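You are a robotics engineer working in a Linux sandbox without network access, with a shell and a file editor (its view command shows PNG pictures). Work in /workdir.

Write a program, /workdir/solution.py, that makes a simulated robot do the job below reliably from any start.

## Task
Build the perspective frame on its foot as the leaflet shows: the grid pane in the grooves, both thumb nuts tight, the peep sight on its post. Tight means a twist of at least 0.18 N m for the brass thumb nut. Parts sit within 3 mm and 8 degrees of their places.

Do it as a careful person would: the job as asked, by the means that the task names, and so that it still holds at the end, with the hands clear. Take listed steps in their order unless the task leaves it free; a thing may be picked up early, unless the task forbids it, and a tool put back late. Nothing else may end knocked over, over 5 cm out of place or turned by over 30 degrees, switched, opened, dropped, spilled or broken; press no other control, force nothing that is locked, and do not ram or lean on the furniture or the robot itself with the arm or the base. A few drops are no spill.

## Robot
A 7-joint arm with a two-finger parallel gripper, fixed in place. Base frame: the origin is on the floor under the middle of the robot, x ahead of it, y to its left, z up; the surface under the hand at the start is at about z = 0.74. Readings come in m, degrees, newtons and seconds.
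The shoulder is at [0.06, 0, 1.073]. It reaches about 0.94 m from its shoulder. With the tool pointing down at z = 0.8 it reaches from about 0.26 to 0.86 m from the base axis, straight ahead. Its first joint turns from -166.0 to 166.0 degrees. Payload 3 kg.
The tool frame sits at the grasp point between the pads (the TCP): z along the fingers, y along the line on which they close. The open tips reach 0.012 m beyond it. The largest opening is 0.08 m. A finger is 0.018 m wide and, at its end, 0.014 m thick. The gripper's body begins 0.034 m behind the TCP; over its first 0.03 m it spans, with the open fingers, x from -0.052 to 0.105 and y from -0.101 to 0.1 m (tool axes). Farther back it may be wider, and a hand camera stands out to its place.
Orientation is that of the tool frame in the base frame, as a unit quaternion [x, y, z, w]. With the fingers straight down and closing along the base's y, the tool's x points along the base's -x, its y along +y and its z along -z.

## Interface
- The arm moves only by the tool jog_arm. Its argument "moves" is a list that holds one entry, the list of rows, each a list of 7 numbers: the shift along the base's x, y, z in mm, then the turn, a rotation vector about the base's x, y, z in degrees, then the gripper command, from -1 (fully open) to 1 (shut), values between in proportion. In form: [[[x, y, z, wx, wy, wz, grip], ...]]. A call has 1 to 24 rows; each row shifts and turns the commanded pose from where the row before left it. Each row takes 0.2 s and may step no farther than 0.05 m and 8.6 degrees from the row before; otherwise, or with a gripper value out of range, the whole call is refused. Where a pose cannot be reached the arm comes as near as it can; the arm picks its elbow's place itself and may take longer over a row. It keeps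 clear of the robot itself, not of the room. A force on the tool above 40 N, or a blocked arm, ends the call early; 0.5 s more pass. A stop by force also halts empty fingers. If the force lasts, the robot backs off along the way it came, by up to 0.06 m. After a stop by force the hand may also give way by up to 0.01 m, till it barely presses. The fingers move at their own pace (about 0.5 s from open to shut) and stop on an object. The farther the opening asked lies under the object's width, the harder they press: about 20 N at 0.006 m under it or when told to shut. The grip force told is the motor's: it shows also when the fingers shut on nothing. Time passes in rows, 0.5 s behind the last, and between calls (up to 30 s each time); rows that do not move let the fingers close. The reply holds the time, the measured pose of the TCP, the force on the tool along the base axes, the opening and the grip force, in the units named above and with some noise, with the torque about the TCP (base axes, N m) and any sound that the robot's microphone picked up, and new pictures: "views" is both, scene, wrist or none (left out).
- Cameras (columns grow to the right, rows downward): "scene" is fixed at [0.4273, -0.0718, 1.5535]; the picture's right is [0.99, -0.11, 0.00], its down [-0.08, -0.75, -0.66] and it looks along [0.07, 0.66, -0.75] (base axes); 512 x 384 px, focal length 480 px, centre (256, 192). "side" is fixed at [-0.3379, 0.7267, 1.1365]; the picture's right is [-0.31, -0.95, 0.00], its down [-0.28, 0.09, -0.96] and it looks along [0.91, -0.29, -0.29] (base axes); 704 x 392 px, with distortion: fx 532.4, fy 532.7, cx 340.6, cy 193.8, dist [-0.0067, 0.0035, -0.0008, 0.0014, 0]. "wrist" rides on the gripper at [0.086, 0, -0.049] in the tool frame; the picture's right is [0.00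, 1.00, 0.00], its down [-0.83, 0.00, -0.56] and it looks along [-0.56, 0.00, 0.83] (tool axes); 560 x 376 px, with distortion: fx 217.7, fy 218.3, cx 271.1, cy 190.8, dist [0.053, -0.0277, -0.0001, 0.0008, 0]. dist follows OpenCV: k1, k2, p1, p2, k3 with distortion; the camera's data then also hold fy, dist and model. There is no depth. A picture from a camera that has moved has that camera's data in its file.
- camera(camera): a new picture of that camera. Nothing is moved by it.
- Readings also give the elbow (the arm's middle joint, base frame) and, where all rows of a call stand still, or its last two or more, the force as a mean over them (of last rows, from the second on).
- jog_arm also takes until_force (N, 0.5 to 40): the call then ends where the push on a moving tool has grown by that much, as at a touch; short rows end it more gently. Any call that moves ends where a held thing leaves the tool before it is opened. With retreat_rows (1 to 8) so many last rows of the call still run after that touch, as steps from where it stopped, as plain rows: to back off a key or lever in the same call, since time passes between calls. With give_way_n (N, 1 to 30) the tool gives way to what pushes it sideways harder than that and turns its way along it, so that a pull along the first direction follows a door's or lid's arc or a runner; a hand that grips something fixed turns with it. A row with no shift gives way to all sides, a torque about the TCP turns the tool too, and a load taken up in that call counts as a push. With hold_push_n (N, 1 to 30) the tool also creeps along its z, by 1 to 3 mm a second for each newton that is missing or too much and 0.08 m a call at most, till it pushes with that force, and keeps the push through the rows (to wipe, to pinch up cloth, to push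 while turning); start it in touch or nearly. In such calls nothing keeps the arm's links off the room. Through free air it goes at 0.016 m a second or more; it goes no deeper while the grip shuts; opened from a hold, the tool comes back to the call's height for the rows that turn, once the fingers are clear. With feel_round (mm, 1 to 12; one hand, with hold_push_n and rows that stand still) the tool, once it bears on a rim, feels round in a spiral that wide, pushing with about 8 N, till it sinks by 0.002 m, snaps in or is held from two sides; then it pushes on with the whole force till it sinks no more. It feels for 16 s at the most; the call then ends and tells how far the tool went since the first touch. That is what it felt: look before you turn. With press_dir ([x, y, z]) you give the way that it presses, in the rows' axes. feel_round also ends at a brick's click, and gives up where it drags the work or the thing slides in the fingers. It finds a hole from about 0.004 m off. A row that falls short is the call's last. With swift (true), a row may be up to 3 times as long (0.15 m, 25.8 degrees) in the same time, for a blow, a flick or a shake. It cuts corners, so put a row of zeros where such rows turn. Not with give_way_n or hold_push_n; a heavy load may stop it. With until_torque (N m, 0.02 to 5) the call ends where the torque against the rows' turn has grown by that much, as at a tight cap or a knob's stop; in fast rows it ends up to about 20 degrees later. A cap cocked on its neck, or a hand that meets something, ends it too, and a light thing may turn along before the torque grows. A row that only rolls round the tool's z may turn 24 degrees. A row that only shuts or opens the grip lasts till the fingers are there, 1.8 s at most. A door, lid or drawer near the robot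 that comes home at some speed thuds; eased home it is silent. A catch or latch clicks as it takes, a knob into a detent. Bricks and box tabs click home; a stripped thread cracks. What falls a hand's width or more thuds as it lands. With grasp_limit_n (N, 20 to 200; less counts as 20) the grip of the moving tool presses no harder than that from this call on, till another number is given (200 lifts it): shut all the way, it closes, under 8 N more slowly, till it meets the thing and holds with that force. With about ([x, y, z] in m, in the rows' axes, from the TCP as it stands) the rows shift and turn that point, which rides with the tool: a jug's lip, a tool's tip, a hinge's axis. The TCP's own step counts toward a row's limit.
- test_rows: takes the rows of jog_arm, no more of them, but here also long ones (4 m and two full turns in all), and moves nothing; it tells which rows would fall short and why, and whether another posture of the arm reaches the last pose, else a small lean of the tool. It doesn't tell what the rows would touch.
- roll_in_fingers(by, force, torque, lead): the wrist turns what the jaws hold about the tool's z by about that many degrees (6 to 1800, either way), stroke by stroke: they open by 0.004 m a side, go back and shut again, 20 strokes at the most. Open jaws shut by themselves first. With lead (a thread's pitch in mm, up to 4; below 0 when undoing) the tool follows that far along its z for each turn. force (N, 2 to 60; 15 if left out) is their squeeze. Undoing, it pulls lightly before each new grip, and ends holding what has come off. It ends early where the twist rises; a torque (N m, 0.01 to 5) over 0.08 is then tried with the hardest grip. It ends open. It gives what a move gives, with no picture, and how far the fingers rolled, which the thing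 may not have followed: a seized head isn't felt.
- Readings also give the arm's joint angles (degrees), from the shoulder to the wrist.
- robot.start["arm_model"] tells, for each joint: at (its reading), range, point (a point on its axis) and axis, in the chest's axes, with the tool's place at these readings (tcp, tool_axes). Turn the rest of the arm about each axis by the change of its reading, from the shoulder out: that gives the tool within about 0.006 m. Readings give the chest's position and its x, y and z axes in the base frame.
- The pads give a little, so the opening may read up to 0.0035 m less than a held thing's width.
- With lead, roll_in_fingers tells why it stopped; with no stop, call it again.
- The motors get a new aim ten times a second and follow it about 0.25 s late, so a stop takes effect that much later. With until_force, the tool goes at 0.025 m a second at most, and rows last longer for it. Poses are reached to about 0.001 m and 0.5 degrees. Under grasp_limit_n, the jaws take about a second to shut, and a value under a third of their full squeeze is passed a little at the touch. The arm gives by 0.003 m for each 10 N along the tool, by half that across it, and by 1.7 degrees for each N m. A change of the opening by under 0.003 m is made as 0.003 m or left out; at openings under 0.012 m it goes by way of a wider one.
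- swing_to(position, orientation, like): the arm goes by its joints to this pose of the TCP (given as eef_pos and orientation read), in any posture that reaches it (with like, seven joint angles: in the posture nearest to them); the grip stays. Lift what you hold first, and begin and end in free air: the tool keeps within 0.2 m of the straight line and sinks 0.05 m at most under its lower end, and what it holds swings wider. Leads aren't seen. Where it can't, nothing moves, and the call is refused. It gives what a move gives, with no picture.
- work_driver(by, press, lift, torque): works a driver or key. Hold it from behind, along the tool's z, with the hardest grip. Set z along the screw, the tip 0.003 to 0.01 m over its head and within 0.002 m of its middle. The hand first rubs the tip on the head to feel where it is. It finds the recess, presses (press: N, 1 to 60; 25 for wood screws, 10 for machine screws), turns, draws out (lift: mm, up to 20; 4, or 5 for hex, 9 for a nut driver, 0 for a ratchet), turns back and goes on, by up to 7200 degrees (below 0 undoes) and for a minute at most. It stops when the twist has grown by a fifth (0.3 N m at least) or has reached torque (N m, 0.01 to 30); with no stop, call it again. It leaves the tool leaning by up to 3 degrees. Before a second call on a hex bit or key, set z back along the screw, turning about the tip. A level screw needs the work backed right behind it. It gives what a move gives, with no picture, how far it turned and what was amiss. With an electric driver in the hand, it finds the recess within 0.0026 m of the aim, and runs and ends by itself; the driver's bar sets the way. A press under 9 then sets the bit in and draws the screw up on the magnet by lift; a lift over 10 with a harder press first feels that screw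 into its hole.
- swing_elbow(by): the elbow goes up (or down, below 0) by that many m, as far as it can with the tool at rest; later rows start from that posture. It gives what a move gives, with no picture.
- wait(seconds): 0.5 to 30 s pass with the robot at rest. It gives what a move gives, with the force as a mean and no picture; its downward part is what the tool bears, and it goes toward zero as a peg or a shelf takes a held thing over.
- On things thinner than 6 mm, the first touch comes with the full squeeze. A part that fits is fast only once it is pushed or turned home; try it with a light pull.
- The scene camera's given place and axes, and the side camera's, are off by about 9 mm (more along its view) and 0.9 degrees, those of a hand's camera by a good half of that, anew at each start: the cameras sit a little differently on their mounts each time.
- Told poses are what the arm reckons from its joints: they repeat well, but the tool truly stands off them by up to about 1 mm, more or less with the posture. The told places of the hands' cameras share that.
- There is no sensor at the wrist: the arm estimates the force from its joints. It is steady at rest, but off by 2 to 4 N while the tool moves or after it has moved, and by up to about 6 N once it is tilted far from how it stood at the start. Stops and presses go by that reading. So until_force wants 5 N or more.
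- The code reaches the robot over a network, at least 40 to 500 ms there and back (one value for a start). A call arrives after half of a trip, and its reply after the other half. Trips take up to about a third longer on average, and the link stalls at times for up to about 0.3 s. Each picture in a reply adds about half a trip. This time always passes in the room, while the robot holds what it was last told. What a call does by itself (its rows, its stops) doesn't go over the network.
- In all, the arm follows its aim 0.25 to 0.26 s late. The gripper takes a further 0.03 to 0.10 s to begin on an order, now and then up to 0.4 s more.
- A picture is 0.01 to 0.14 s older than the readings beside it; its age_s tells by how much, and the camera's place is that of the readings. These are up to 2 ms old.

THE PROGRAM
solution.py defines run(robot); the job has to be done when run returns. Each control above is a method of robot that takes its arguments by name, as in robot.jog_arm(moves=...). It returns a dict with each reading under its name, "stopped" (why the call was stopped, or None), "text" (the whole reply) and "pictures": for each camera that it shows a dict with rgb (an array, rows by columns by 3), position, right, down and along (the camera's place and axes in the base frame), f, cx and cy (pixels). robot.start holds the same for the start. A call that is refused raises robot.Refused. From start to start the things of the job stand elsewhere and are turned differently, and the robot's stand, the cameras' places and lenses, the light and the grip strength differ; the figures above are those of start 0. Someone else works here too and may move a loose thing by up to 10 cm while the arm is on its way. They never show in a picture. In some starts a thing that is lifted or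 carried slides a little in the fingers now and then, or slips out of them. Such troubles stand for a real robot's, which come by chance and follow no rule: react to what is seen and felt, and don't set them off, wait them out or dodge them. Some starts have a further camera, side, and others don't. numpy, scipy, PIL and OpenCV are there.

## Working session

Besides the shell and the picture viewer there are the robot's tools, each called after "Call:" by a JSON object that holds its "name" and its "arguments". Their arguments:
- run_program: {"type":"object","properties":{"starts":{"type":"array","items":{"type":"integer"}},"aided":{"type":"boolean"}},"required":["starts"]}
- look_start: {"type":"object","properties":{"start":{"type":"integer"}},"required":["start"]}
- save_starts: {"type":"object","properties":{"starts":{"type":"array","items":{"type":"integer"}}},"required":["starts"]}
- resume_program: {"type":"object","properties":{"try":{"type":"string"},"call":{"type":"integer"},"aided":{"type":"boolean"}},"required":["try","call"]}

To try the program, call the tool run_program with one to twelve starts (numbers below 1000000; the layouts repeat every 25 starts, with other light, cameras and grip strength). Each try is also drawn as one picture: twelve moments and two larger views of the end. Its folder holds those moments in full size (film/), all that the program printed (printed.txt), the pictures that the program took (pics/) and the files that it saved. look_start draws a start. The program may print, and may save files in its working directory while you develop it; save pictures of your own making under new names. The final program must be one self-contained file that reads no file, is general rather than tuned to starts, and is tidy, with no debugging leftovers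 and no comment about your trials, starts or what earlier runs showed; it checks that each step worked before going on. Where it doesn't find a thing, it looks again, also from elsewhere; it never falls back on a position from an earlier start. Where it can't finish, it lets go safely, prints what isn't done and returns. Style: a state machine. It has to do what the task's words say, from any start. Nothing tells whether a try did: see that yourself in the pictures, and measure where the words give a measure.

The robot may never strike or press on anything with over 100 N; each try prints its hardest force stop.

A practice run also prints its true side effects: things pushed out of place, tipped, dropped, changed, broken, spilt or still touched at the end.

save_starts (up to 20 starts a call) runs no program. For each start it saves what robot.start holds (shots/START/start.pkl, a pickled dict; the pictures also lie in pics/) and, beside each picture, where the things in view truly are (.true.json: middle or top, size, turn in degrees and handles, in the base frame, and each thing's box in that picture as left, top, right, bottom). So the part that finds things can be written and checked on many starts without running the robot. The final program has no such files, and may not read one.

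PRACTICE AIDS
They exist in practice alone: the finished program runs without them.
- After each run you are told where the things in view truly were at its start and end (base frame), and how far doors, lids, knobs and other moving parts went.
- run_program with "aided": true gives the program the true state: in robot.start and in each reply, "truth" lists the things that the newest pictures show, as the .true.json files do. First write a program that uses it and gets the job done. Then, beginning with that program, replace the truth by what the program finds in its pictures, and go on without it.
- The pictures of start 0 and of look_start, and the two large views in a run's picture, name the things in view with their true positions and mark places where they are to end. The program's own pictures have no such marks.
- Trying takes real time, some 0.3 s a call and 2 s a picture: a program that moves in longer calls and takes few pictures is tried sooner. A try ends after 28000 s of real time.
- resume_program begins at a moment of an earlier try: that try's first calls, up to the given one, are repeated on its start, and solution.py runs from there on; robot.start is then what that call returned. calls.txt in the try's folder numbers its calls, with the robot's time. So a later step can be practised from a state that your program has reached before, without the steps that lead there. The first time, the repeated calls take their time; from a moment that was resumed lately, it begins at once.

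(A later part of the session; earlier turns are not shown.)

View /workdir/v/a.png

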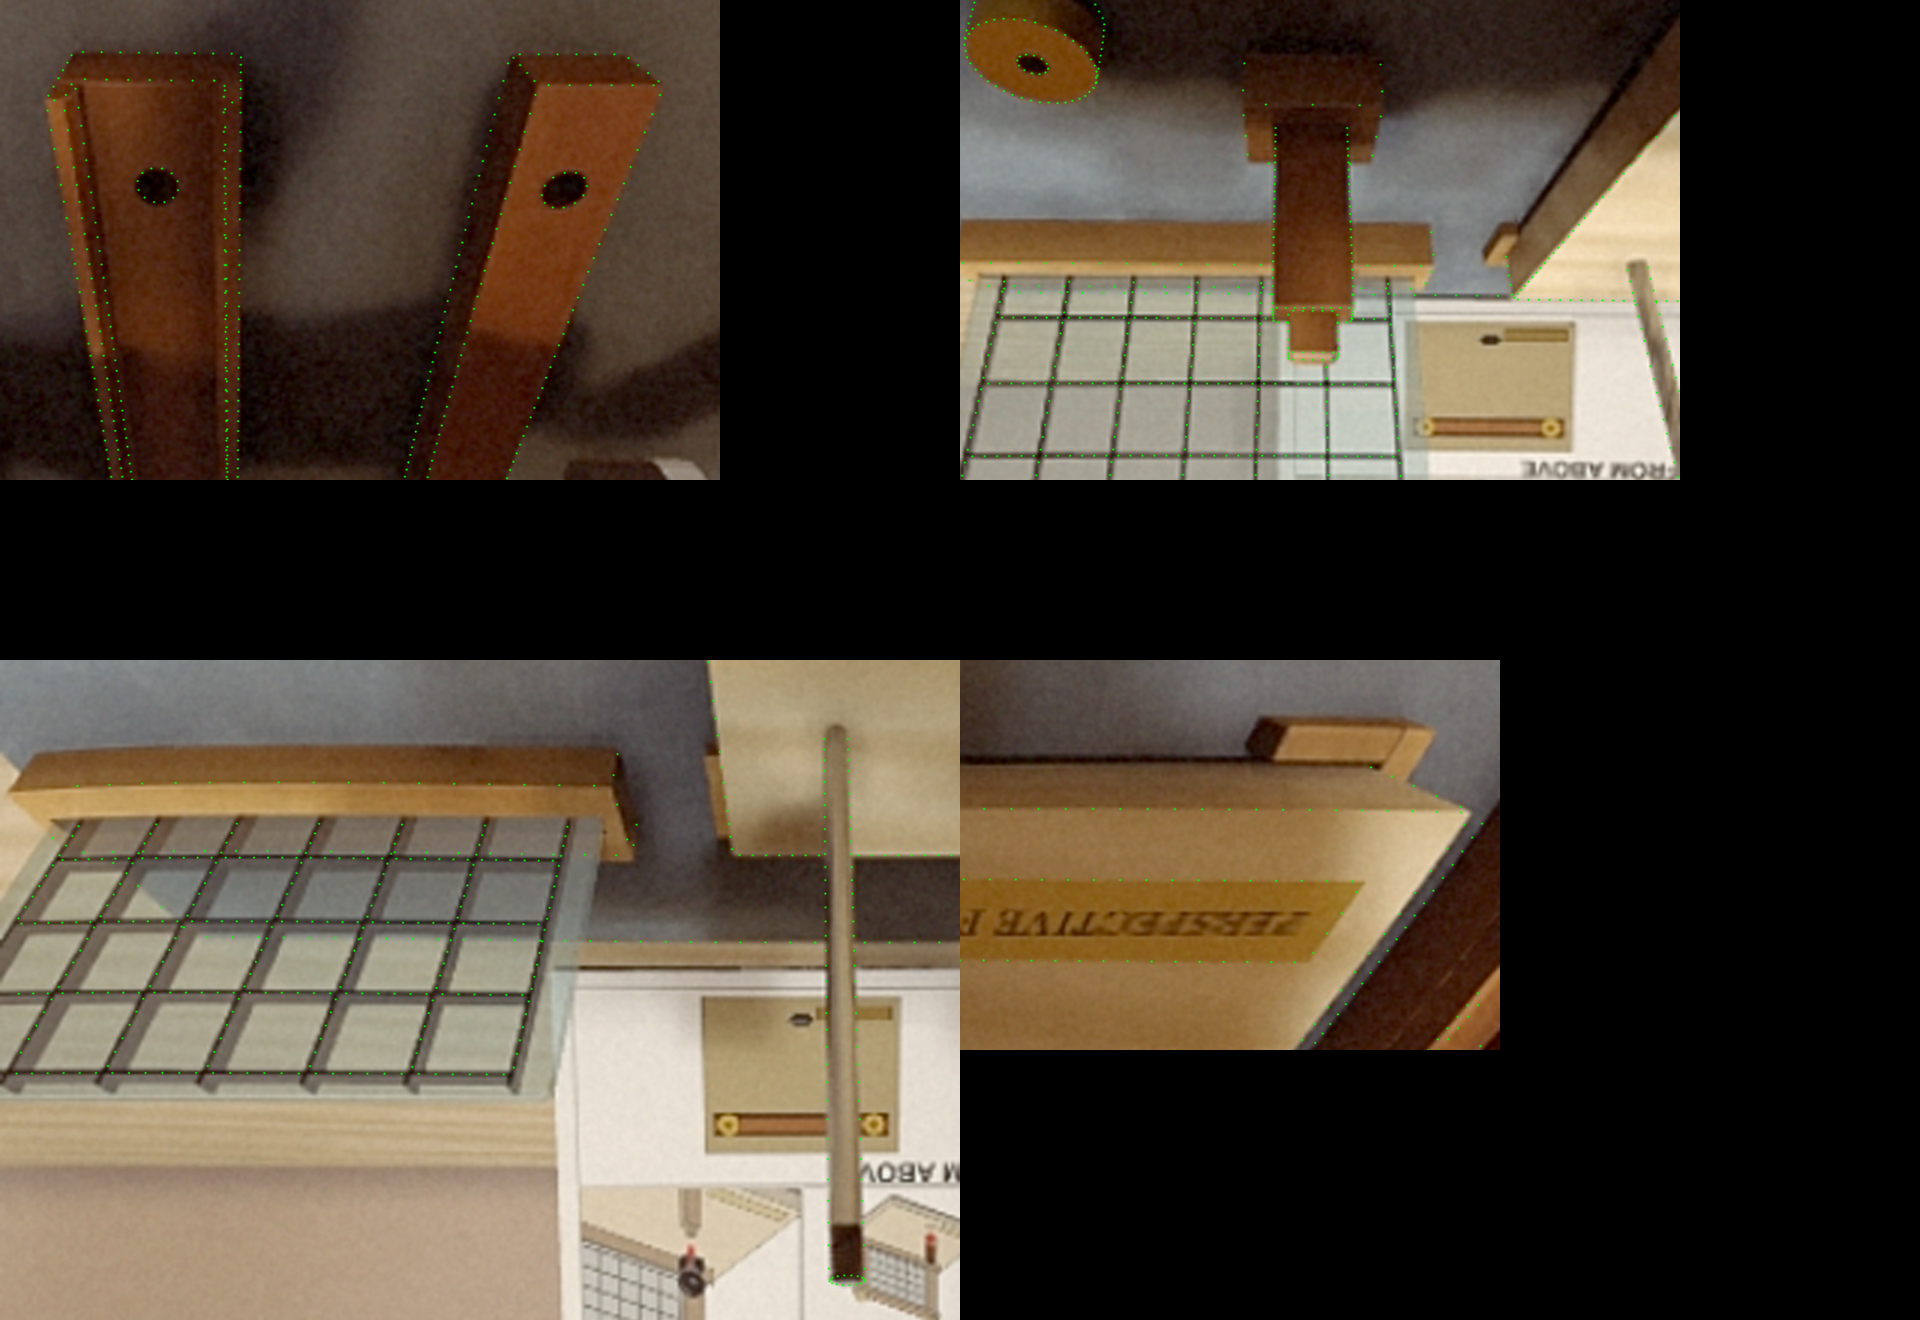

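```bash
cd /workdir && ls -la && ls src runs shots | head -100 && cat src/a_geometry.py
```

```text
total 108
drwxr-xr-x  8 agent agent 4096 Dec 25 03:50 .
drwxr-xr-x 22 root  root  4096 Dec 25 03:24 ..
-rw-r--r--  1 agent agent  440 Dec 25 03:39 cal0.pkl
-rw-r--r--  1 agent agent 7681 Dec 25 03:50 dims.pkl
-rw-r--r--  1 agent agent 7547 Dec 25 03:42 dims_old.pkl
-rw-r--r--  1 agent agent 1706 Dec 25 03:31 explore_head.py
-rw-r--r--  1 agent agent 3299 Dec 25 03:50 geo0.py
drwxr-xr-x  2 agent agent 4096 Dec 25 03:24 pics
drwxr-xr-x  6 agent agent 4096 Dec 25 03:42 runs
drwxr-xr-x 47 agent agent 4096 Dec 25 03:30 shots
-rw-r--r--  1 agent agent 9691 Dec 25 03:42 solution.py
drwxr-xr-x  2 agent agent 4096 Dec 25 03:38 src
drwxr-xr-x  3 agent agent 4096 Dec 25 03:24 start0
-rw-r--r--  1 agent agent 1410 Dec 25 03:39 t1.py
-rw-r--r--  1 agent agent  909 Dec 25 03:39 t2.py
-rw-r--r--  1 agent agent 7494 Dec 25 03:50 t3.py
-rw-r--r--  1 agent agent 1167 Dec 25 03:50 t4.py
-rw-r--r--  1 agent agent 7677 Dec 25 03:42 test_head.py
-rw-r--r--  1 agent agent  317 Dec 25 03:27 truth.py
drwxr-xr-x  2 agent agent 4096 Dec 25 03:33 v
-rw-r--r--  1 agent agent  511 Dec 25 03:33 vw.py
runs:
003_start26
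005_start0
006_start0
007_start0

shots:
0
1
10
11
12
13
14
15
16
17
18
19
2
20
21
22
23
24
25
26
27
28
29
3
30
31
32
33
34
35
36
37
38
39
4
40
41
42
43
44
5
6
7
8
9

src:
a_geometry.py
import itertools
import math

import cv2
import numpy as np
from scipy.spatial.transform import Rotation

MM = 1e-3
X, Y, Z = np.eye(3)


# --------------------------------------------------------------------------------------
# Poses (4 x 4 matrices, metres) and solids
# --------------------------------------------------------------------------------------
def pose(position=(0, 0, 0), rotation=None):
    matrix = np.eye(4)
    matrix[:3, 3] = position
    if rotation is not None:
        matrix[:3, :3] = rotation
    return matrix


def shift(x=0.0, y=0.0, z=0.0):
    return pose((x, y, z))


def turn(axis, degrees):
    vector = np.asarray(axis, float) * math.radians(degrees)
    return pose(rotation=cv2.Rodrigues(vector)[0])


def inverse(matrix):
    back = matrix[:3, :3].T
    return pose(-back @ matrix[:3, 3], back)


def carry(matrix, points):
    return points @ matrix[:3, :3].T + matrix[:3, 3]


def rotation_vector(rotation):
    return Rotation.from_matrix(rotation[:3, :3]).as_rotvec()


def nudge(matrix, step):
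    """The pose shifted by step[:3] and turned by step[3:], both in its own axes."""
    return matrix @ pose(step[:3], cv2.Rodrigues(np.array(step[3:], float))[0])


def offset(first, second):
    """The step that nudges the first pose onto the second."""
    between = inverse(first) @ second
    return np.r_[between[:3, 3], rotation_vector(between)]


def unit(vector):
    return vector / np.maximum(np.linalg.norm(vector, axis=-1, keepdims=True), 1e-12)


def angle_between(first, second):
    return math.degrees(math.acos(np.clip(unit(first) @ unit(second), -1, 1)))


def rectangle(x0, x1, y0, y1):
    return np.array([[x0, y0], [x1, y0], [x1, y1], [x0, y1]], float)


def centred(width, depth, x=0.0, y=0.0):
    return rectangle(x - width / 2, x + width / 2, y - depth / 2, y + depth / 2)


def ring(diameter, x=0.0, y=0.0, sides=20):
    angles = np.arange(sides) * 2 * np.pi / sides
    return np.c_[x + diameter / 2 * np.cos(angles), y + diameter / 2 * np.sin(angles)]


ALONG_X = pose(rotation=np.c_[Y, Z, X])
ALONG_Y = pose(rotation=np.c_[X, Z, -Y])


class Shape:
    """A rigid thing as convex solids plus the lines that show on it. Sizes are given in mm."""

    def __init__(self, spacing=2.0):
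        self.spacing = spacing
        self.solids = []
        self.corners = []
        self.lines = []

    def solid(self, outline, low, high, frame=np.eye(4)):
        sides = np.roll(outline, -1, 0) - outline
        outward = unit(np.c_[sides[:, 1], -sides[:, 0], np.zeros(len(sides))])
        normals = np.vstack([outward, Z, -Z]) @ frame[:3, :3].T
        reach = np.r_[np.sum(outward[:, :2] * outline, 1), high, -low] * MM
        self.solids.append((normals, reach + normals @ frame[:3, 3]))
        corners = np.vstack([np.c_[outline, np.full(len(outline), z)] for z in (low, high)])
        self.corners.append(carry(frame, corners * MM))
        return self

    def line(self, start, end, first, second, frame=np.eye(4), kind=0):
        """A line between two faces. Kind 0 is a crease, 1 shows only in outline, 2 is a dark stroke."""
        start, end = np.array(start, float), np.array(end, float)
        count = max(1, round(np.linalg.norm(end - start) / self.spacing))
        points = start + (np.arange(count)[:, None] + 0.5) / count * (end - start)
        axes = np.array([unit(end - start), first, second]) @ frame[:3, :3].T
        self.lines.append(np.c_[carry(frame, points * MM), np.tile(np.r_[axes.ravel(), kind], (count, 1))])
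        return self

    def mark(self, outline, level, facing=1, frame=np.eye(4)):
        for start, end in zip(outline, np.roll(outline, -1, 0)):
            self.line((*start, level), (*end, level), facing * Z, facing * Z, frame)
        return self

    def prism(self, outline, low, high, frame=np.eye(4), pieces=None, ends=(True, True)):
        for piece in [outline] if pieces is None else pieces:
            self.solid(piece, low, high, frame)
        following = np.roll(outline, -1, 0)
        sides = following - outline
        outward = unit(np.c_[sides[:, 1], -sides[:, 0], np.zeros(len(sides))])
        for k, (start, end) in enumerate(zip(outline, following)):
            for level, cap, shown in ((low, -Z, ends[0]), (high, Z, ends[1])):
                if shown:
                    self.line((*start, level), (*end, level), outward[k], cap, frame)
            rounded = outward[k] @ outward[k - 1] > 0.8
            self.line((*start, low), (*start, high), outward[k], outward[k - 1], frame, int(rounded))
        return self

    def finish(self):
        table = np.vstack(self.lines) if self.lines else np.zeros((0, 13))
        self.points, self.tangents, self.first, self.second = (table[:, k:k + 3] for k in (0, 3, 6, 9))
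        self.kinds = table[:, 12].astype(int)
        self.hull = np.vstack(self.corners) if self.corners else self.points
        self.middle = (self.hull.min(0) + self.hull.max(0)) / 2
        self.radius = np.linalg.norm(self.hull - self.middle, axis=1).max()
        return self

    def blocks(self, eye, points, margin=0.25 * MM):
        """Which of the points this shape hides from the eye (both in the shape's own axes)."""
        hidden = np.zeros(len(points), bool)
        rays = points - eye
        along = np.clip(rays @ (self.middle - eye) / np.sum(rays * rays, 1), 0, 1)
        near = np.flatnonzero(np.linalg.norm(eye + along[:, None] * rays - self.middle, axis=1) < self.radius + abs(margin))
        if not len(near):
            return hidden
        for normals, reach in self.solids:
            slope = rays[near] @ normals.T
            slope[np.abs(slope) < 1e-12] = 1e-12
            meet = (reach - margin - normals @ eye) / slope
            enter = np.where(slope < 0, meet, 0).max(1)
            leave = np.where(slope > 0, meet, 1).min(1)
            hidden[near] |= enter < leave
        return hidden
```

```bash
cd /workdir && cat geo0.py && cat t3.py && cat test_head.py && cat truth.py vw.py
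```

```text
import pickle,sys
exec(open('/workdir/src/a_geometry.py').read())
from vw import sheet,Image
np.set_printoptions(precision=3,suppress=True,linewidth=200)
import os
GAM=float(os.environ.get('GAM',1))
class Pic:
    def __init__(s,r):
        w=r['pictures']['wrist']; s.rgb=w['rgb']; s.w=w
        s.tool=pose(r['eef_pos'],Rotation.from_quat(r['orientation']).as_matrix()); s.opening=r['opening']
        s.img=cv2.GaussianBlur((255*(s.rgb/255.)**GAM).astype(np.float32),(0,0),0.6)
    def proj(s,P):
        w=s.w; k1,k2,p1,p2,k3=w['dist']; z=np.maximum(P[:,2],1e-3); x=P[:,0]/z;y=P[:,1]/z;r2=x*x+y*y
        g=1+k1*r2+k2*r2*r2
        uv=np.c_[w['f']*(x*g+2*p1*x*y+p2*(r2+2*x*x))+w['cx'], w['fy']*(y*g+p1*(r2+2*y*y)+2*p2*x*y)+w['cy']]
        ok=(P[:,2]>0.02)&(r2<1.3**2)&(uv[:,0]>4)&(uv[:,0]<555)&(uv[:,1]>4)&(uv[:,1]<371)
        return uv,ok
    def ray(s,uv):
        w=s.w; K=np.array([[w['f'],0,w['cx']],[0,w['fy'],w['cy']],[0,0,1]])
        p=cv2.undistortPointsIter(np.array(uv,float).reshape(-1,1,2),K,w['dist'],None,None,(3,50,1e-9)).reshape(-1,2)
        return np.c_[p,np.ones(len(p))]
a=math.radians(34.2)
MOUNT0=pose((0.0858,0,-0.0484),np.c_[Y,[-math.cos(a),0,-math.sin(a)],[-math.sin(a),0,math.cos(a)]])
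def visible(shape,T,pic,cam,occ):
    eye=carry(inverse(T),cam[:3,3][None])[0]
    d=eye-shape.points; f1=np.sum(d*shape.first,1)>0; f2=np.sum(d*shape.second,1)>0
    ok=np.where(shape.kinds==1,f1!=f2,f1|f2)
    W=carry(T,shape.points); uv,o=pic.proj(carry(inverse(cam),W)); ok&=o
    i=np.flatnonzero(ok)
    for sh,To,m in occ:
        if not len(i): break
        iv=inverse(To); i=i[~sh.blocks(carry(iv,cam[:3,3][None])[0],carry(iv,W[i]),m)]
    return i
def measure(pic,uv,n,L,kinds):
    s=np.arange(-L-1,L+1.01,0.5); t=np.c_[-n[:,1],n[:,0]]
    prof=0
    for k in (-1,0,1):
        m=(uv[:,None]+s[None,:,None]*n[:,None]+k*t[:,None]).astype(np.float32)
        prof=prof+cv2.remap(pic.img,m[...,0],m[...,1],cv2.INTER_CUBIC,borderMode=cv2.BORDER_REPLICATE)/3
    prof=prof/(prof.mean((1,2),keepdims=True)+25)
    g=np.linalg.norm(prof[:,2:]-prof[:,:-2],axis=2)
    rid=np.zeros_like(g); lum=prof.mean(2); rid[:,2:-2]=np.maximum(0,(lum[:,:-6]+lum[:,6:])/2-lum[:,3:-3]-0.25*abs(lum[:,:-6]-lum[:,6:]))
    g=np.where(kinds[:,None]==2,rid,g); s=s[1:-1]
    pk=(g[:,1:-1]>=g[:,:-2])&(g[:,1:-1]>g[:,2:])
    sc=np.where(pk,np.minimum(g[:,1:-1],0.25)*np.exp(-0.5*(s[1:-1]/(0.6*L))**2),0); j=sc.argmax(1); r=np.arange(len(j))
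    a,b,c=g[r,j],g[r,j+1],g[r,j+2]
    off=s[j+1]+0.5*np.clip(0.5*(a-c)/np.minimum(a-2*b+c,-1e-9),-.5,.5)
    return off,np.where(sc[r,j]>0,b,0)
def fingers_occ(op):
    s=Shape()
    for sg in(1,-1):
        y=sorted([sg*(op*500-2),sg*(op*500+18)]); s.solid(rectangle(-12,12,*y),-14,14)
        y=sorted([sg*(op*500+4),sg*(op*500+32)]); s.solid(rectangle(-14,14,*y),-45,-8)
    return s.finish()
def overlay(pic,cam,things,scale=2,occ=None,gam=0.7):
    im=cv2.resize((255*(pic.rgb/255.)**gam).astype(np.uint8),None,fx=scale,fy=scale,interpolation=cv2.INTER_CUBIC)
    occ=[(s,T,0.25*MM) for s,T in things]
    for s,T in things:
        i=visible(s,T,pic,cam,occ); uv,_=pic.proj(carry(inverse(cam)@T,s.points[i]))
        for u in (uv+0.5)*scale-0.5: cv2.circle(im,(int(round(u[0]*16)),int(round(u[1]*16))),12,(0,255,0),-1,cv2.LINE_AA,4)
    return im
from geo0 import *
import time
L=dict(pickle.load(open('runs/006_start0/log.pkl','rb')))
P={n:Pic(L[n]) for n in L if n[0]=='c' or n in('f0','h90','h0','h180')}
B=shift(0.4982,0.5559,0.7403)@turn(Z,-44.956)
# world offset of told camera
d=np.mean([p.w['position']-(p.tool@MOUNT0)[:3,3] for p in P.values()],0); print('world off',d*1000)
for n,r in pickle.load(open('runs/005_start0/log.pkl','rb')):
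    if 'wrist' in r['pictures'] and n not in('leaf','leaf2'):
        w=r['pictures']['wrist']; C=pose(w['position']-d,Rotation.from_matrix(np.c_[w['right'],w['down'],w['along']]).as_matrix())@inverse(MOUNT0)
        P[n]=Pic(dict(r,eef_pos=C[:3,3],orientation=Rotation.from_matrix(C[:3,:3]).as_quat(),opening=0.08))
L7=dict(pickle.load(open('runs/007_start0/log.pkl','rb')))
for n in ('s0','t0'): P[n]=Pic(L7[n])
D=dict(bw=680,bd=310,bt=12,fw=240,fd=190,ftop=36,fbot=16,rodx=90,rody=60,rodd=6,rodtop=178,thr=166,mx=0,my=-68,mw=18.8,md=10.8,l0=-110,l1=-20,l2=-83,l3=-67,
 sl=216,sw=26.6,sh=18,sf=12,si=21,shx=90,shd=7,rl=216,rw=18,rh=12,rhx=90,rhd=7,tw=23,td=18,th=110,tg=5,tgd=6,thx=-2.5,thd=7,
 pw=18,pd=10,ph=61,ptw=11,ptd=6,pth=70,nd=28,nh=14,nhd=6,kw=20,kd=14,kh=16,kD=30,kt=5,kz=29,khd=6,
 gx=24,gz=24,gz0=6.5,gw=163,gh=109,rkw=178,rkd=20,rkh=29,rky=90,rkx=240,sow=34,sod=26,soh=28,sox=200,soy=0)
import os
if os.path.exists('dims.pkl'): D.update(pickle.load(open('dims.pkl','rb'))[0])
class S2(Shape):
    cnt={}
    def __init__(s,key,sp): super().__init__(sp); s.key=key; s.k=0
    def line(s,a,b,*r,**k):
        l=np.linalg.norm(np.array(a,float)-b); c=S2.cnt.setdefault((s.key,s.k),max(1,round(l/s.sp0))); s.k+=1; s.spacing=max(l,1e-6)/c
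        return super().line(a,b,*r,**k)
def mk(key,sp): s=S2(key,sp); s.sp0=sp; return s
def shapes(D,only=None):
    globals().update(D); o={}
    def w(k): return only is None or k in only
    if w('board'): o['board']=mk('b',10).prism(centred(bw,bd),0,bt,ends=(False,True)).prism(centred(rkw,rkd,rkx,rky),12,rkh,ends=(False,True)).prism(centred(sow,sod,sox,soy),12,soh,ends=(False,True))
    if w('foot'):
        f=mk('f',4).prism(centred(fw,fd),fbot,ftop,ends=(False,True)).mark(centred(mw,md,mx,my),ftop).mark(rectangle(l0,l1,l2,l3),ftop)
        for s in(1,-1): f.prism(ring(rodd,s*rodx,rody,16),ftop,rodtop,ends=(False,True))
        o['foot']=f
    if w('sill'):
        U=np.array([[-sw/2,0],[sw/2,0],[sw/2,sh],[si/2,sh],[si/2,sf],[-si/2,sf],[-si/2,sh],[-sw/2,sh]])
        o['sill']=mk('s',3).prism(U,-sl/2,sl/2,ALONG_X,[rectangle(-sw/2,sw/2,0,sf),rectangle(-sw/2,-si/2,0,sh),rectangle(si/2,sw/2,0,sh)]).mark(ring(shd,shx,0,12),sf).mark(ring(shd,-shx,0,12),sf)
    if w('rail'): o['rail']=mk('r',3).prism(centred(rl,rw),0,rh).mark(ring(rhd,rhx,0,12),rh).mark(ring(rhd,-rhx,0,12),rh)
    if w('stile'):
        G=np.array([[-tw/2,-td/2],[tw/2,-td/2],[tw/2,-tg/2],[tw/2-tgd,-tg/2],[tw/2-tgd,tg/2],[tw/2,tg/2],[tw/2,td/2],[-tw/2,td/2]])
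        o['stile']=mk('t',2).prism(G,0,th,pieces=[rectangle(-tw/2,tw/2-tgd,-td/2,td/2),rectangle(0,tw/2,-td/2,-tg/2),rectangle(0,tw/2,tg/2,td/2)]).mark(ring(thd,thx,0,12),th)
    if w('post'): o['post']=mk('p',2).prism(centred(pw,pd),0,ph).prism(centred(ptw,ptd),ph,pth)
    if w('nut'): o['nut']=mk('n',2).prism(ring(nd,sides=14),0,nh).mark(ring(nhd,sides=12),nh)
    if w('sight'):
        k=mk('k',2).prism(centred(kw,kd),0,kh).prism(ring(kD,0,kz,28),-kt/2,kt/2,ALONG_Y)
        for s in(1,-1): k.mark(ring(khd,0,kz,12),s*kt/2,s,ALONG_Y)
        o['sight']=k
    if w('pane'):
        g=mk('g',4)
        for i in range(-3,4): g.line((i*gx,-2,gz0),(i*gx,-2,gz0+4*gz),-Y,-Y,kind=2)
        for i in range(5): g.line((-3*gx,-2,gz0+i*gz),(3*gx,-2,gz0+i*gz),-Y,-Y,kind=2)
        o['pane']=g
    return {k:v.finish() for k,v in o.items()}
own={'board':'bw bd rkw rkd rkh rky rkx sow sod soh sox soy','foot':'fw fd rodd rodtop mx my mw md l0 l1 l2 l3','sill':'sl sw sh sf si shx shd','rail':'rl rw rhx rhd','stile':'tw td tg tgd thx thd','post':'pw pd ph ptw ptd pth','nut':'nd nhd','sight':'kw kd kh kD kt kz khd','pane':'gx gz gz0'}
Bd=lambda x,y,z,a=0:B@shift(x*MM,y*MM,z*MM)@turn(Z,a)
things=[['board',B],['foot',B],['sill',Bd(-170,0,12,90)],['rail',Bd(-235,0,12,90)],['stile',Bd(-302.5,-50,12)],['stile',Bd(-302.5,50,12)],['post',Bd(200,0,16)],['nut',Bd(263,-24,12,-157)],['nut',Bd(305,-83,12,-166)],['sight',Bd(93.8,-185.8,9.3)@turn(X,99.3)],['pane',Bd(240,90,16)]]
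M=pickle.load(open('dims_old.pkl','rb'))[2]; corr={n:np.zeros(6) for n in P}
if os.path.exists('dims.pkl'): _,things,M,corr=pickle.load(open('dims.pkl','rb'))
free=[k for v in own.values() for k in v.split()]
def jac(p,Pc,nn):
    u0=p.proj(Pc)[0]; return np.stack([np.sum((p.proj(Pc+e*1e-6)[0]-u0)*nn,1)/1e-6 for e in np.eye(3)],1)
if __name__=='__main__':
  for Lr in eval(sys.argv[1]):
    S=shapes(D); dS={k:shapes(dict(D,**{k:D[k]+0.01}),[o])[o].points-S[o].points for o in own for k in own[o].split()}
    nt=len(things); nv=len(P); N=6+6*nt+6*nv+len(free); H=np.zeros((N,N)); b=np.zeros(N); R=[];RR=[]
    for vi,(n,p) in enumerate(P.items()):
        tool=nudge(p.tool,corr[n]); cam=tool@M; occ=[(S[k],T,.25*MM) for k,T in things]+[(fingers_occ(p.opening),tool,0)]
        for ti,(k,T) in enumerate(things):
            sh=S[k]; i=visible(sh,T,p,cam,occ); C=inverse(cam)@T; Pc=carry(C,sh.points[i]); rad=np.linalg.norm(Pc[:,:2],axis=1)/Pc[:,2]; i=i[rad<1.0]
            if not len(i): continue
            Pc=carry(C,sh.points[i]); uv,_=p.proj(Pc); u2,_=p.proj(carry(C,sh.points[i]+1e-4*sh.tangents[i])); t=unit(u2-uv); nn=np.c_[-t[:,1],t[:,0]]
            off,g=measure(p,uv,nn,Lr,sh.kinds[i]); w=np.clip((g-0.05)/0.15,0,1)/(1+(off/max(.3,Lr/5))**2)**2
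            w*=np.minimum(1,np.linalg.norm(u2-uv,axis=1)*1e4*sh.sp0*MM/3)
            Jc=jac(p,Pc,nn); J=np.zeros((len(i),N)); J[:,:6]=-np.c_[Jc,np.cross(Pc,Jc)]
            Jo=Jc@C[:3,:3]; J[:,6+6*ti:12+6*ti]=np.c_[Jo,np.cross(sh.points[i],Jo)]
            Jt=Jc@M[:3,:3].T; J[:,6+6*nt+6*vi:12+6*nt+6*vi]=-np.c_[Jt,np.cross(carry(M,Pc),Jt)]
            for q in own[k].split(): J[:,6+6*nt+6*nv+free.index(q)]=np.sum(Jo*dS[q][i],1)/0.01
            w/=0.5**2; H+=J.T@(J*w[:,None]); b+=J.T@(w*off); R.append(off[g>.1]); RR.append(rad[rad<1.0][g>.1])
    pr=np.zeros(N); x0=np.zeros(N); pr[:6]=1/np.array([.01]*3+[.02]*3)**2
    for ti,(k,T) in enumerate(things):
        s=np.array([.003,.003,1e-6 if k in('sill','rail','stile','nut') else .003,1e-5,1e-5,.03])
        if k=='sight': s=np.array([.003]*3+[.05]*3)
        if k=='foot': s[:2]=.003
        pr[6+6*ti:12+6*ti]=1/s**2
    for vi,n in enumerate(P): pr[6+6*nt+6*vi:12+6*nt+6*vi]=1/np.array([.0005]*3+[.0015]*3)**2; x0[6+6*nt+6*vi:12+6*nt+6*vi]=corr[n]
    pr[6+6*nt+6*nv:]=1/1.0**2
    dx=np.linalg.solve(H+np.diag(pr),b-pr*x0); M=nudge(M,dx[:6])
    for ti in range(nt): things[ti][1]=nudge(things[ti][1],dx[6+6*ti:12+6*ti])
    for vi,n in enumerate(P): corr[n]=corr[n]+dx[6+6*nt+6*vi:12+6*nt+6*vi]
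    for j,k in enumerate(free): D[k]+=dx[6+6*nt+6*nv+j]
    R=np.concatenate(R);RR=np.concatenate(RR); Lr<2 and print(Lr,np.median(abs(R)),len(R),offset(MOUNT0,M)*1000,[round(float(np.median(abs(R[(RR>a)&(RR<a+.2)]))),2) for a in np.arange(0,1,.2)])
  for o in own: print(o,{k:round(float(D[k]),2) for k in own[o].split()})
  if len(sys.argv)>2:
   for n in P: print(n,(P[n].tool[:3,:3]@corr[n][:3])*1000,np.degrees(P[n].tool[:3,:3]@corr[n][3:]))
  for k,T in things: o=offset(things[0][1],T); print(k,o[:3]*1000,np.degrees(o[3:]))
  print(things[0][1]); pickle.dump((D,things,M,corr),open('dims.pkl','wb'))
import itertools
import math

import cv2
import numpy as np
from scipy.spatial.transform import Rotation

MM = 1e-3
X, Y, Z = np.eye(3)


# --------------------------------------------------------------------------------------
# Poses (4 x 4 matrices, metres) and solids
# --------------------------------------------------------------------------------------
def pose(position=(0, 0, 0), rotation=None):
    matrix = np.eye(4)
    matrix[:3, 3] = position
    if rotation is not None:
        matrix[:3, :3] = rotation
    return matrix


def shift(x=0.0, y=0.0, z=0.0):
    return pose((x, y, z))


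def turn(axis, degrees):
    vector = np.asarray(axis, float) * math.radians(degrees)
    return pose(rotation=cv2.Rodrigues(vector)[0])


def inverse(matrix):
    back = matrix[:3, :3].T
    return pose(-back @ matrix[:3, 3], back)


def carry(matrix, points):
    return points @ matrix[:3, :3].T + matrix[:3, 3]


def rotation_vector(rotation):
    return Rotation.from_matrix(rotation[:3, :3]).as_rotvec()


def nudge(matrix, step):
    """The pose shifted by step[:3] and turned by step[3:], both in its own axes."""
    return matrix @ pose(step[:3], cv2.Rodrigues(np.array(step[3:], float))[0])


def offset(first, second):
    """The step that nudges the first pose onto the second."""
    between = inverse(first) @ second
    return np.r_[between[:3, 3], rotation_vector(between)]


def unit(vector):
    return vector / np.maximum(np.linalg.norm(vector, axis=-1, keepdims=True), 1e-12)


def angle_between(first, second):
    return math.degrees(math.acos(np.clip(unit(first) @ unit(second), -1, 1)))


def rectangle(x0, x1, y0, y1):
    return np.array([[x0, y0], [x1, y0], [x1, y1], [x0, y1]], float)


def centred(width, depth, x=0.0, y=0.0):
    return rectangle(x - width / 2, x + width / 2, y - depth / 2, y + depth / 2)


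def ring(diameter, x=0.0, y=0.0, sides=20):
    angles = np.arange(sides) * 2 * np.pi / sides
    return np.c_[x + diameter / 2 * np.cos(angles), y + diameter / 2 * np.sin(angles)]


ALONG_X = pose(rotation=np.c_[Y, Z, X])
ALONG_Y = pose(rotation=np.c_[X, Z, -Y])


class Shape:
    """A rigid thing as convex solids plus the lines that show on it. Sizes are given in mm."""

    def __init__(self, spacing=2.0):
        self.spacing = spacing
        self.solids = []
        self.corners = []
        self.lines = []

    def solid(self, outline, low, high, frame=np.eye(4)):
        sides = np.roll(outline, -1, 0) - outline
        outward = unit(np.c_[sides[:, 1], -sides[:, 0], np.zeros(len(sides))])
        normals = np.vstack([outward, Z, -Z]) @ frame[:3, :3].T
        reach = np.r_[np.sum(outward[:, :2] * outline, 1), high, -low] * MM
        self.solids.append((normals, reach + normals @ frame[:3, 3]))
        corners = np.vstack([np.c_[outline, np.full(len(outline), z)] for z in (low, high)])
        self.corners.append(carry(frame, corners * MM))
        return self

    def line(self, start, end, first, second, frame=np.eye(4), kind=0):
        """A line between two faces. Kind 0 is a crease, 1 shows only in outline, 2 is a dark stroke."""
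        start, end = np.array(start, float), np.array(end, float)
        count = max(1, round(np.linalg.norm(end - start) / self.spacing))
        points = start + (np.arange(count)[:, None] + 0.5) / count * (end - start)
        axes = np.array([unit(end - start), first, second]) @ frame[:3, :3].T
        self.lines.append(np.c_[carry(frame, points * MM), np.tile(np.r_[axes.ravel(), kind], (count, 1))])
        return self

    def mark(self, outline, level, facing=1, frame=np.eye(4)):
        for start, end in zip(outline, np.roll(outline, -1, 0)):
            self.line((*start, level), (*end, level), facing * Z, facing * Z, frame)
        return self

    def prism(self, outline, low, high, frame=np.eye(4), pieces=None, ends=(True, True)):
        for piece in [outline] if pieces is None else pieces:
            self.solid(piece, low, high, frame)
        following = np.roll(outline, -1, 0)
        sides = following - outline
        outward = unit(np.c_[sides[:, 1], -sides[:, 0], np.zeros(len(sides))])
        for k, (start, end) in enumerate(zip(outline, following)):
            for level, cap, shown in ((low, -Z, ends[0]), (high, Z, ends[1])):
                if shown:
                    self.line((*start, level), (*end, level), outward[k], cap, frame)
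            rounded = outward[k] @ outward[k - 1] > 0.8
            self.line((*start, low), (*start, high), outward[k], outward[k - 1], frame, int(rounded))
        return self

    def finish(self):
        table = np.vstack(self.lines) if self.lines else np.zeros((0, 13))
        self.points, self.tangents, self.first, self.second = (table[:, k:k + 3] for k in (0, 3, 6, 9))
        self.kinds = table[:, 12].astype(int)
        self.hull = np.vstack(self.corners) if self.corners else self.points
        self.middle = (self.hull.min(0) + self.hull.max(0)) / 2
        self.radius = np.linalg.norm(self.hull - self.middle, axis=1).max()
        return self

    def blocks(self, eye, points, margin=0.25 * MM):
        """Which of the points this shape hides from the eye (both in the shape's own axes)."""
        hidden = np.zeros(len(points), bool)
        rays = points - eye
        along = np.clip(rays @ (self.middle - eye) / np.sum(rays * rays, 1), 0, 1)
        near = np.flatnonzero(np.linalg.norm(eye + along[:, None] * rays - self.middle, axis=1) < self.radius + abs(margin))
        if not len(near):
            return hidden
        for normals, reach in self.solids:
            slope = rays[near] @ normals.T
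            slope[np.abs(slope) < 1e-12] = 1e-12
            meet = (reach - margin - normals @ eye) / slope
            enter = np.where(slope < 0, meet, 0).max(1)
            leave = np.where(slope > 0, meet, 1).min(1)
            hidden[near] |= enter < leave
        return hidden
import pickle
np.set_printoptions(precision=2,suppress=True,linewidth=200)
DOWN=pose(rotation=np.diag([-1.,1,-1]))
class T:
    def __init__(s,robot,B):
        s.r=robot; s.last=robot.start; s.B=B; s.g=-1; s.log=[]; s.aim=s.now()
    def now(s): return pose(s.last['eef_pos'],Rotation.from_quat(s.last['orientation']).as_matrix())
    def P(s,x,y,z,head,pitch=0,roll=0): return s.B@shift(x*MM,y*MM,z*MM)@turn(Z,head)@turn(Y,-pitch)@turn(X,roll)@DOWN
    def say(s,t):
        l=s.last; o=inverse(s.B)@s.now(); e=(s.now()[:3,3]-s.aim[:3,3])*1000
        print(t,'t%.0f'%l['time_s'],o[:3,3]*1000,'err',s.B[:3,:3].T@e,'F',s.B[:3,:3].T@l['ft_force'],'T',s.B[:3,:3].T@l['ft_torque'],'op',l['opening'],l['grip_force'],'q4',l['joint angles'][3],l['stopped'] or '',[x for x in l['text'].split('\n') if x.split(':')[0] not in('time_s','eef_pos','orientation','ft_force','ft_torque','opening','grip_force','joint angles','elbow','chest position','chest axes',"joints allow a turn about the tool's z of")] or '')
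    def go(s,G,name='go',step=0.045,ang=8.3,**k):
        d=G[:3,3]-s.aim[:3,3]; w=np.degrees(rotation_vector(G@inverse(s.aim)))
        n=max(1,math.ceil(max(np.linalg.norm(d)/step,np.linalg.norm(w)/ang)))
        rows=[[float(v) for v in(*(d*1000/n),*(w/n),s.g)]]*n
        while rows:
            s.last=s.r.jog_arm(moves=[rows[:24]],**k); rows=rows[24:]
            if s.last['stopped']: break
        s.aim=G; s.say(name)
        if s.last['stopped']: s.aim=s.now()
        if k.get('views'): s.log.append((name,s.last))
    def grip(s,mm,**k): s.g=1-mm/40; s.go(s.aim,'grip',**k)
    def look(s,name): s.go(s.aim,name,views='wrist')
    def up(s,z,**k): G=s.aim.copy(); G[2,3]=s.B[2,3]+z*MM; s.go(G,'z',**k)
    def save(s): pickle.dump(s.log,open('log.pkl','wb'))
import json,pickle,glob,numpy as np
def load(i):
    s=pickle.load(open(f'/workdir/shots/{i}/start.pkl','rb'))
    T={}
    for f in sorted(glob.glob(f'/workdir/shots/{i}/pics/*.true.json')):
        for t in json.load(open(f))['things']:
            T[(t['name'],tuple(t['centre']))]=t
    return s,list(T.values())
import sys,pickle,numpy as np
from PIL import Image
def sheet(ims,out,cols=2,scale=1,crop=None):
    ims=[Image.fromarray(i) if isinstance(i,np.ndarray) else i for i in ims]
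    if crop: ims=[i.crop(crop) for i in ims]
    ims=[i.resize((int(i.width*scale),int(i.height*scale)),Image.BICUBIC) for i in ims]
    w=max(i.width for i in ims);h=max(i.height for i in ims)
    W=Image.new('RGB',(w*cols,h*((len(ims)+cols-1)//cols)))
    for k,i in enumerate(ims): W.paste(i,((k%cols)*w,(k//cols)*h))
    W.save(out)
```

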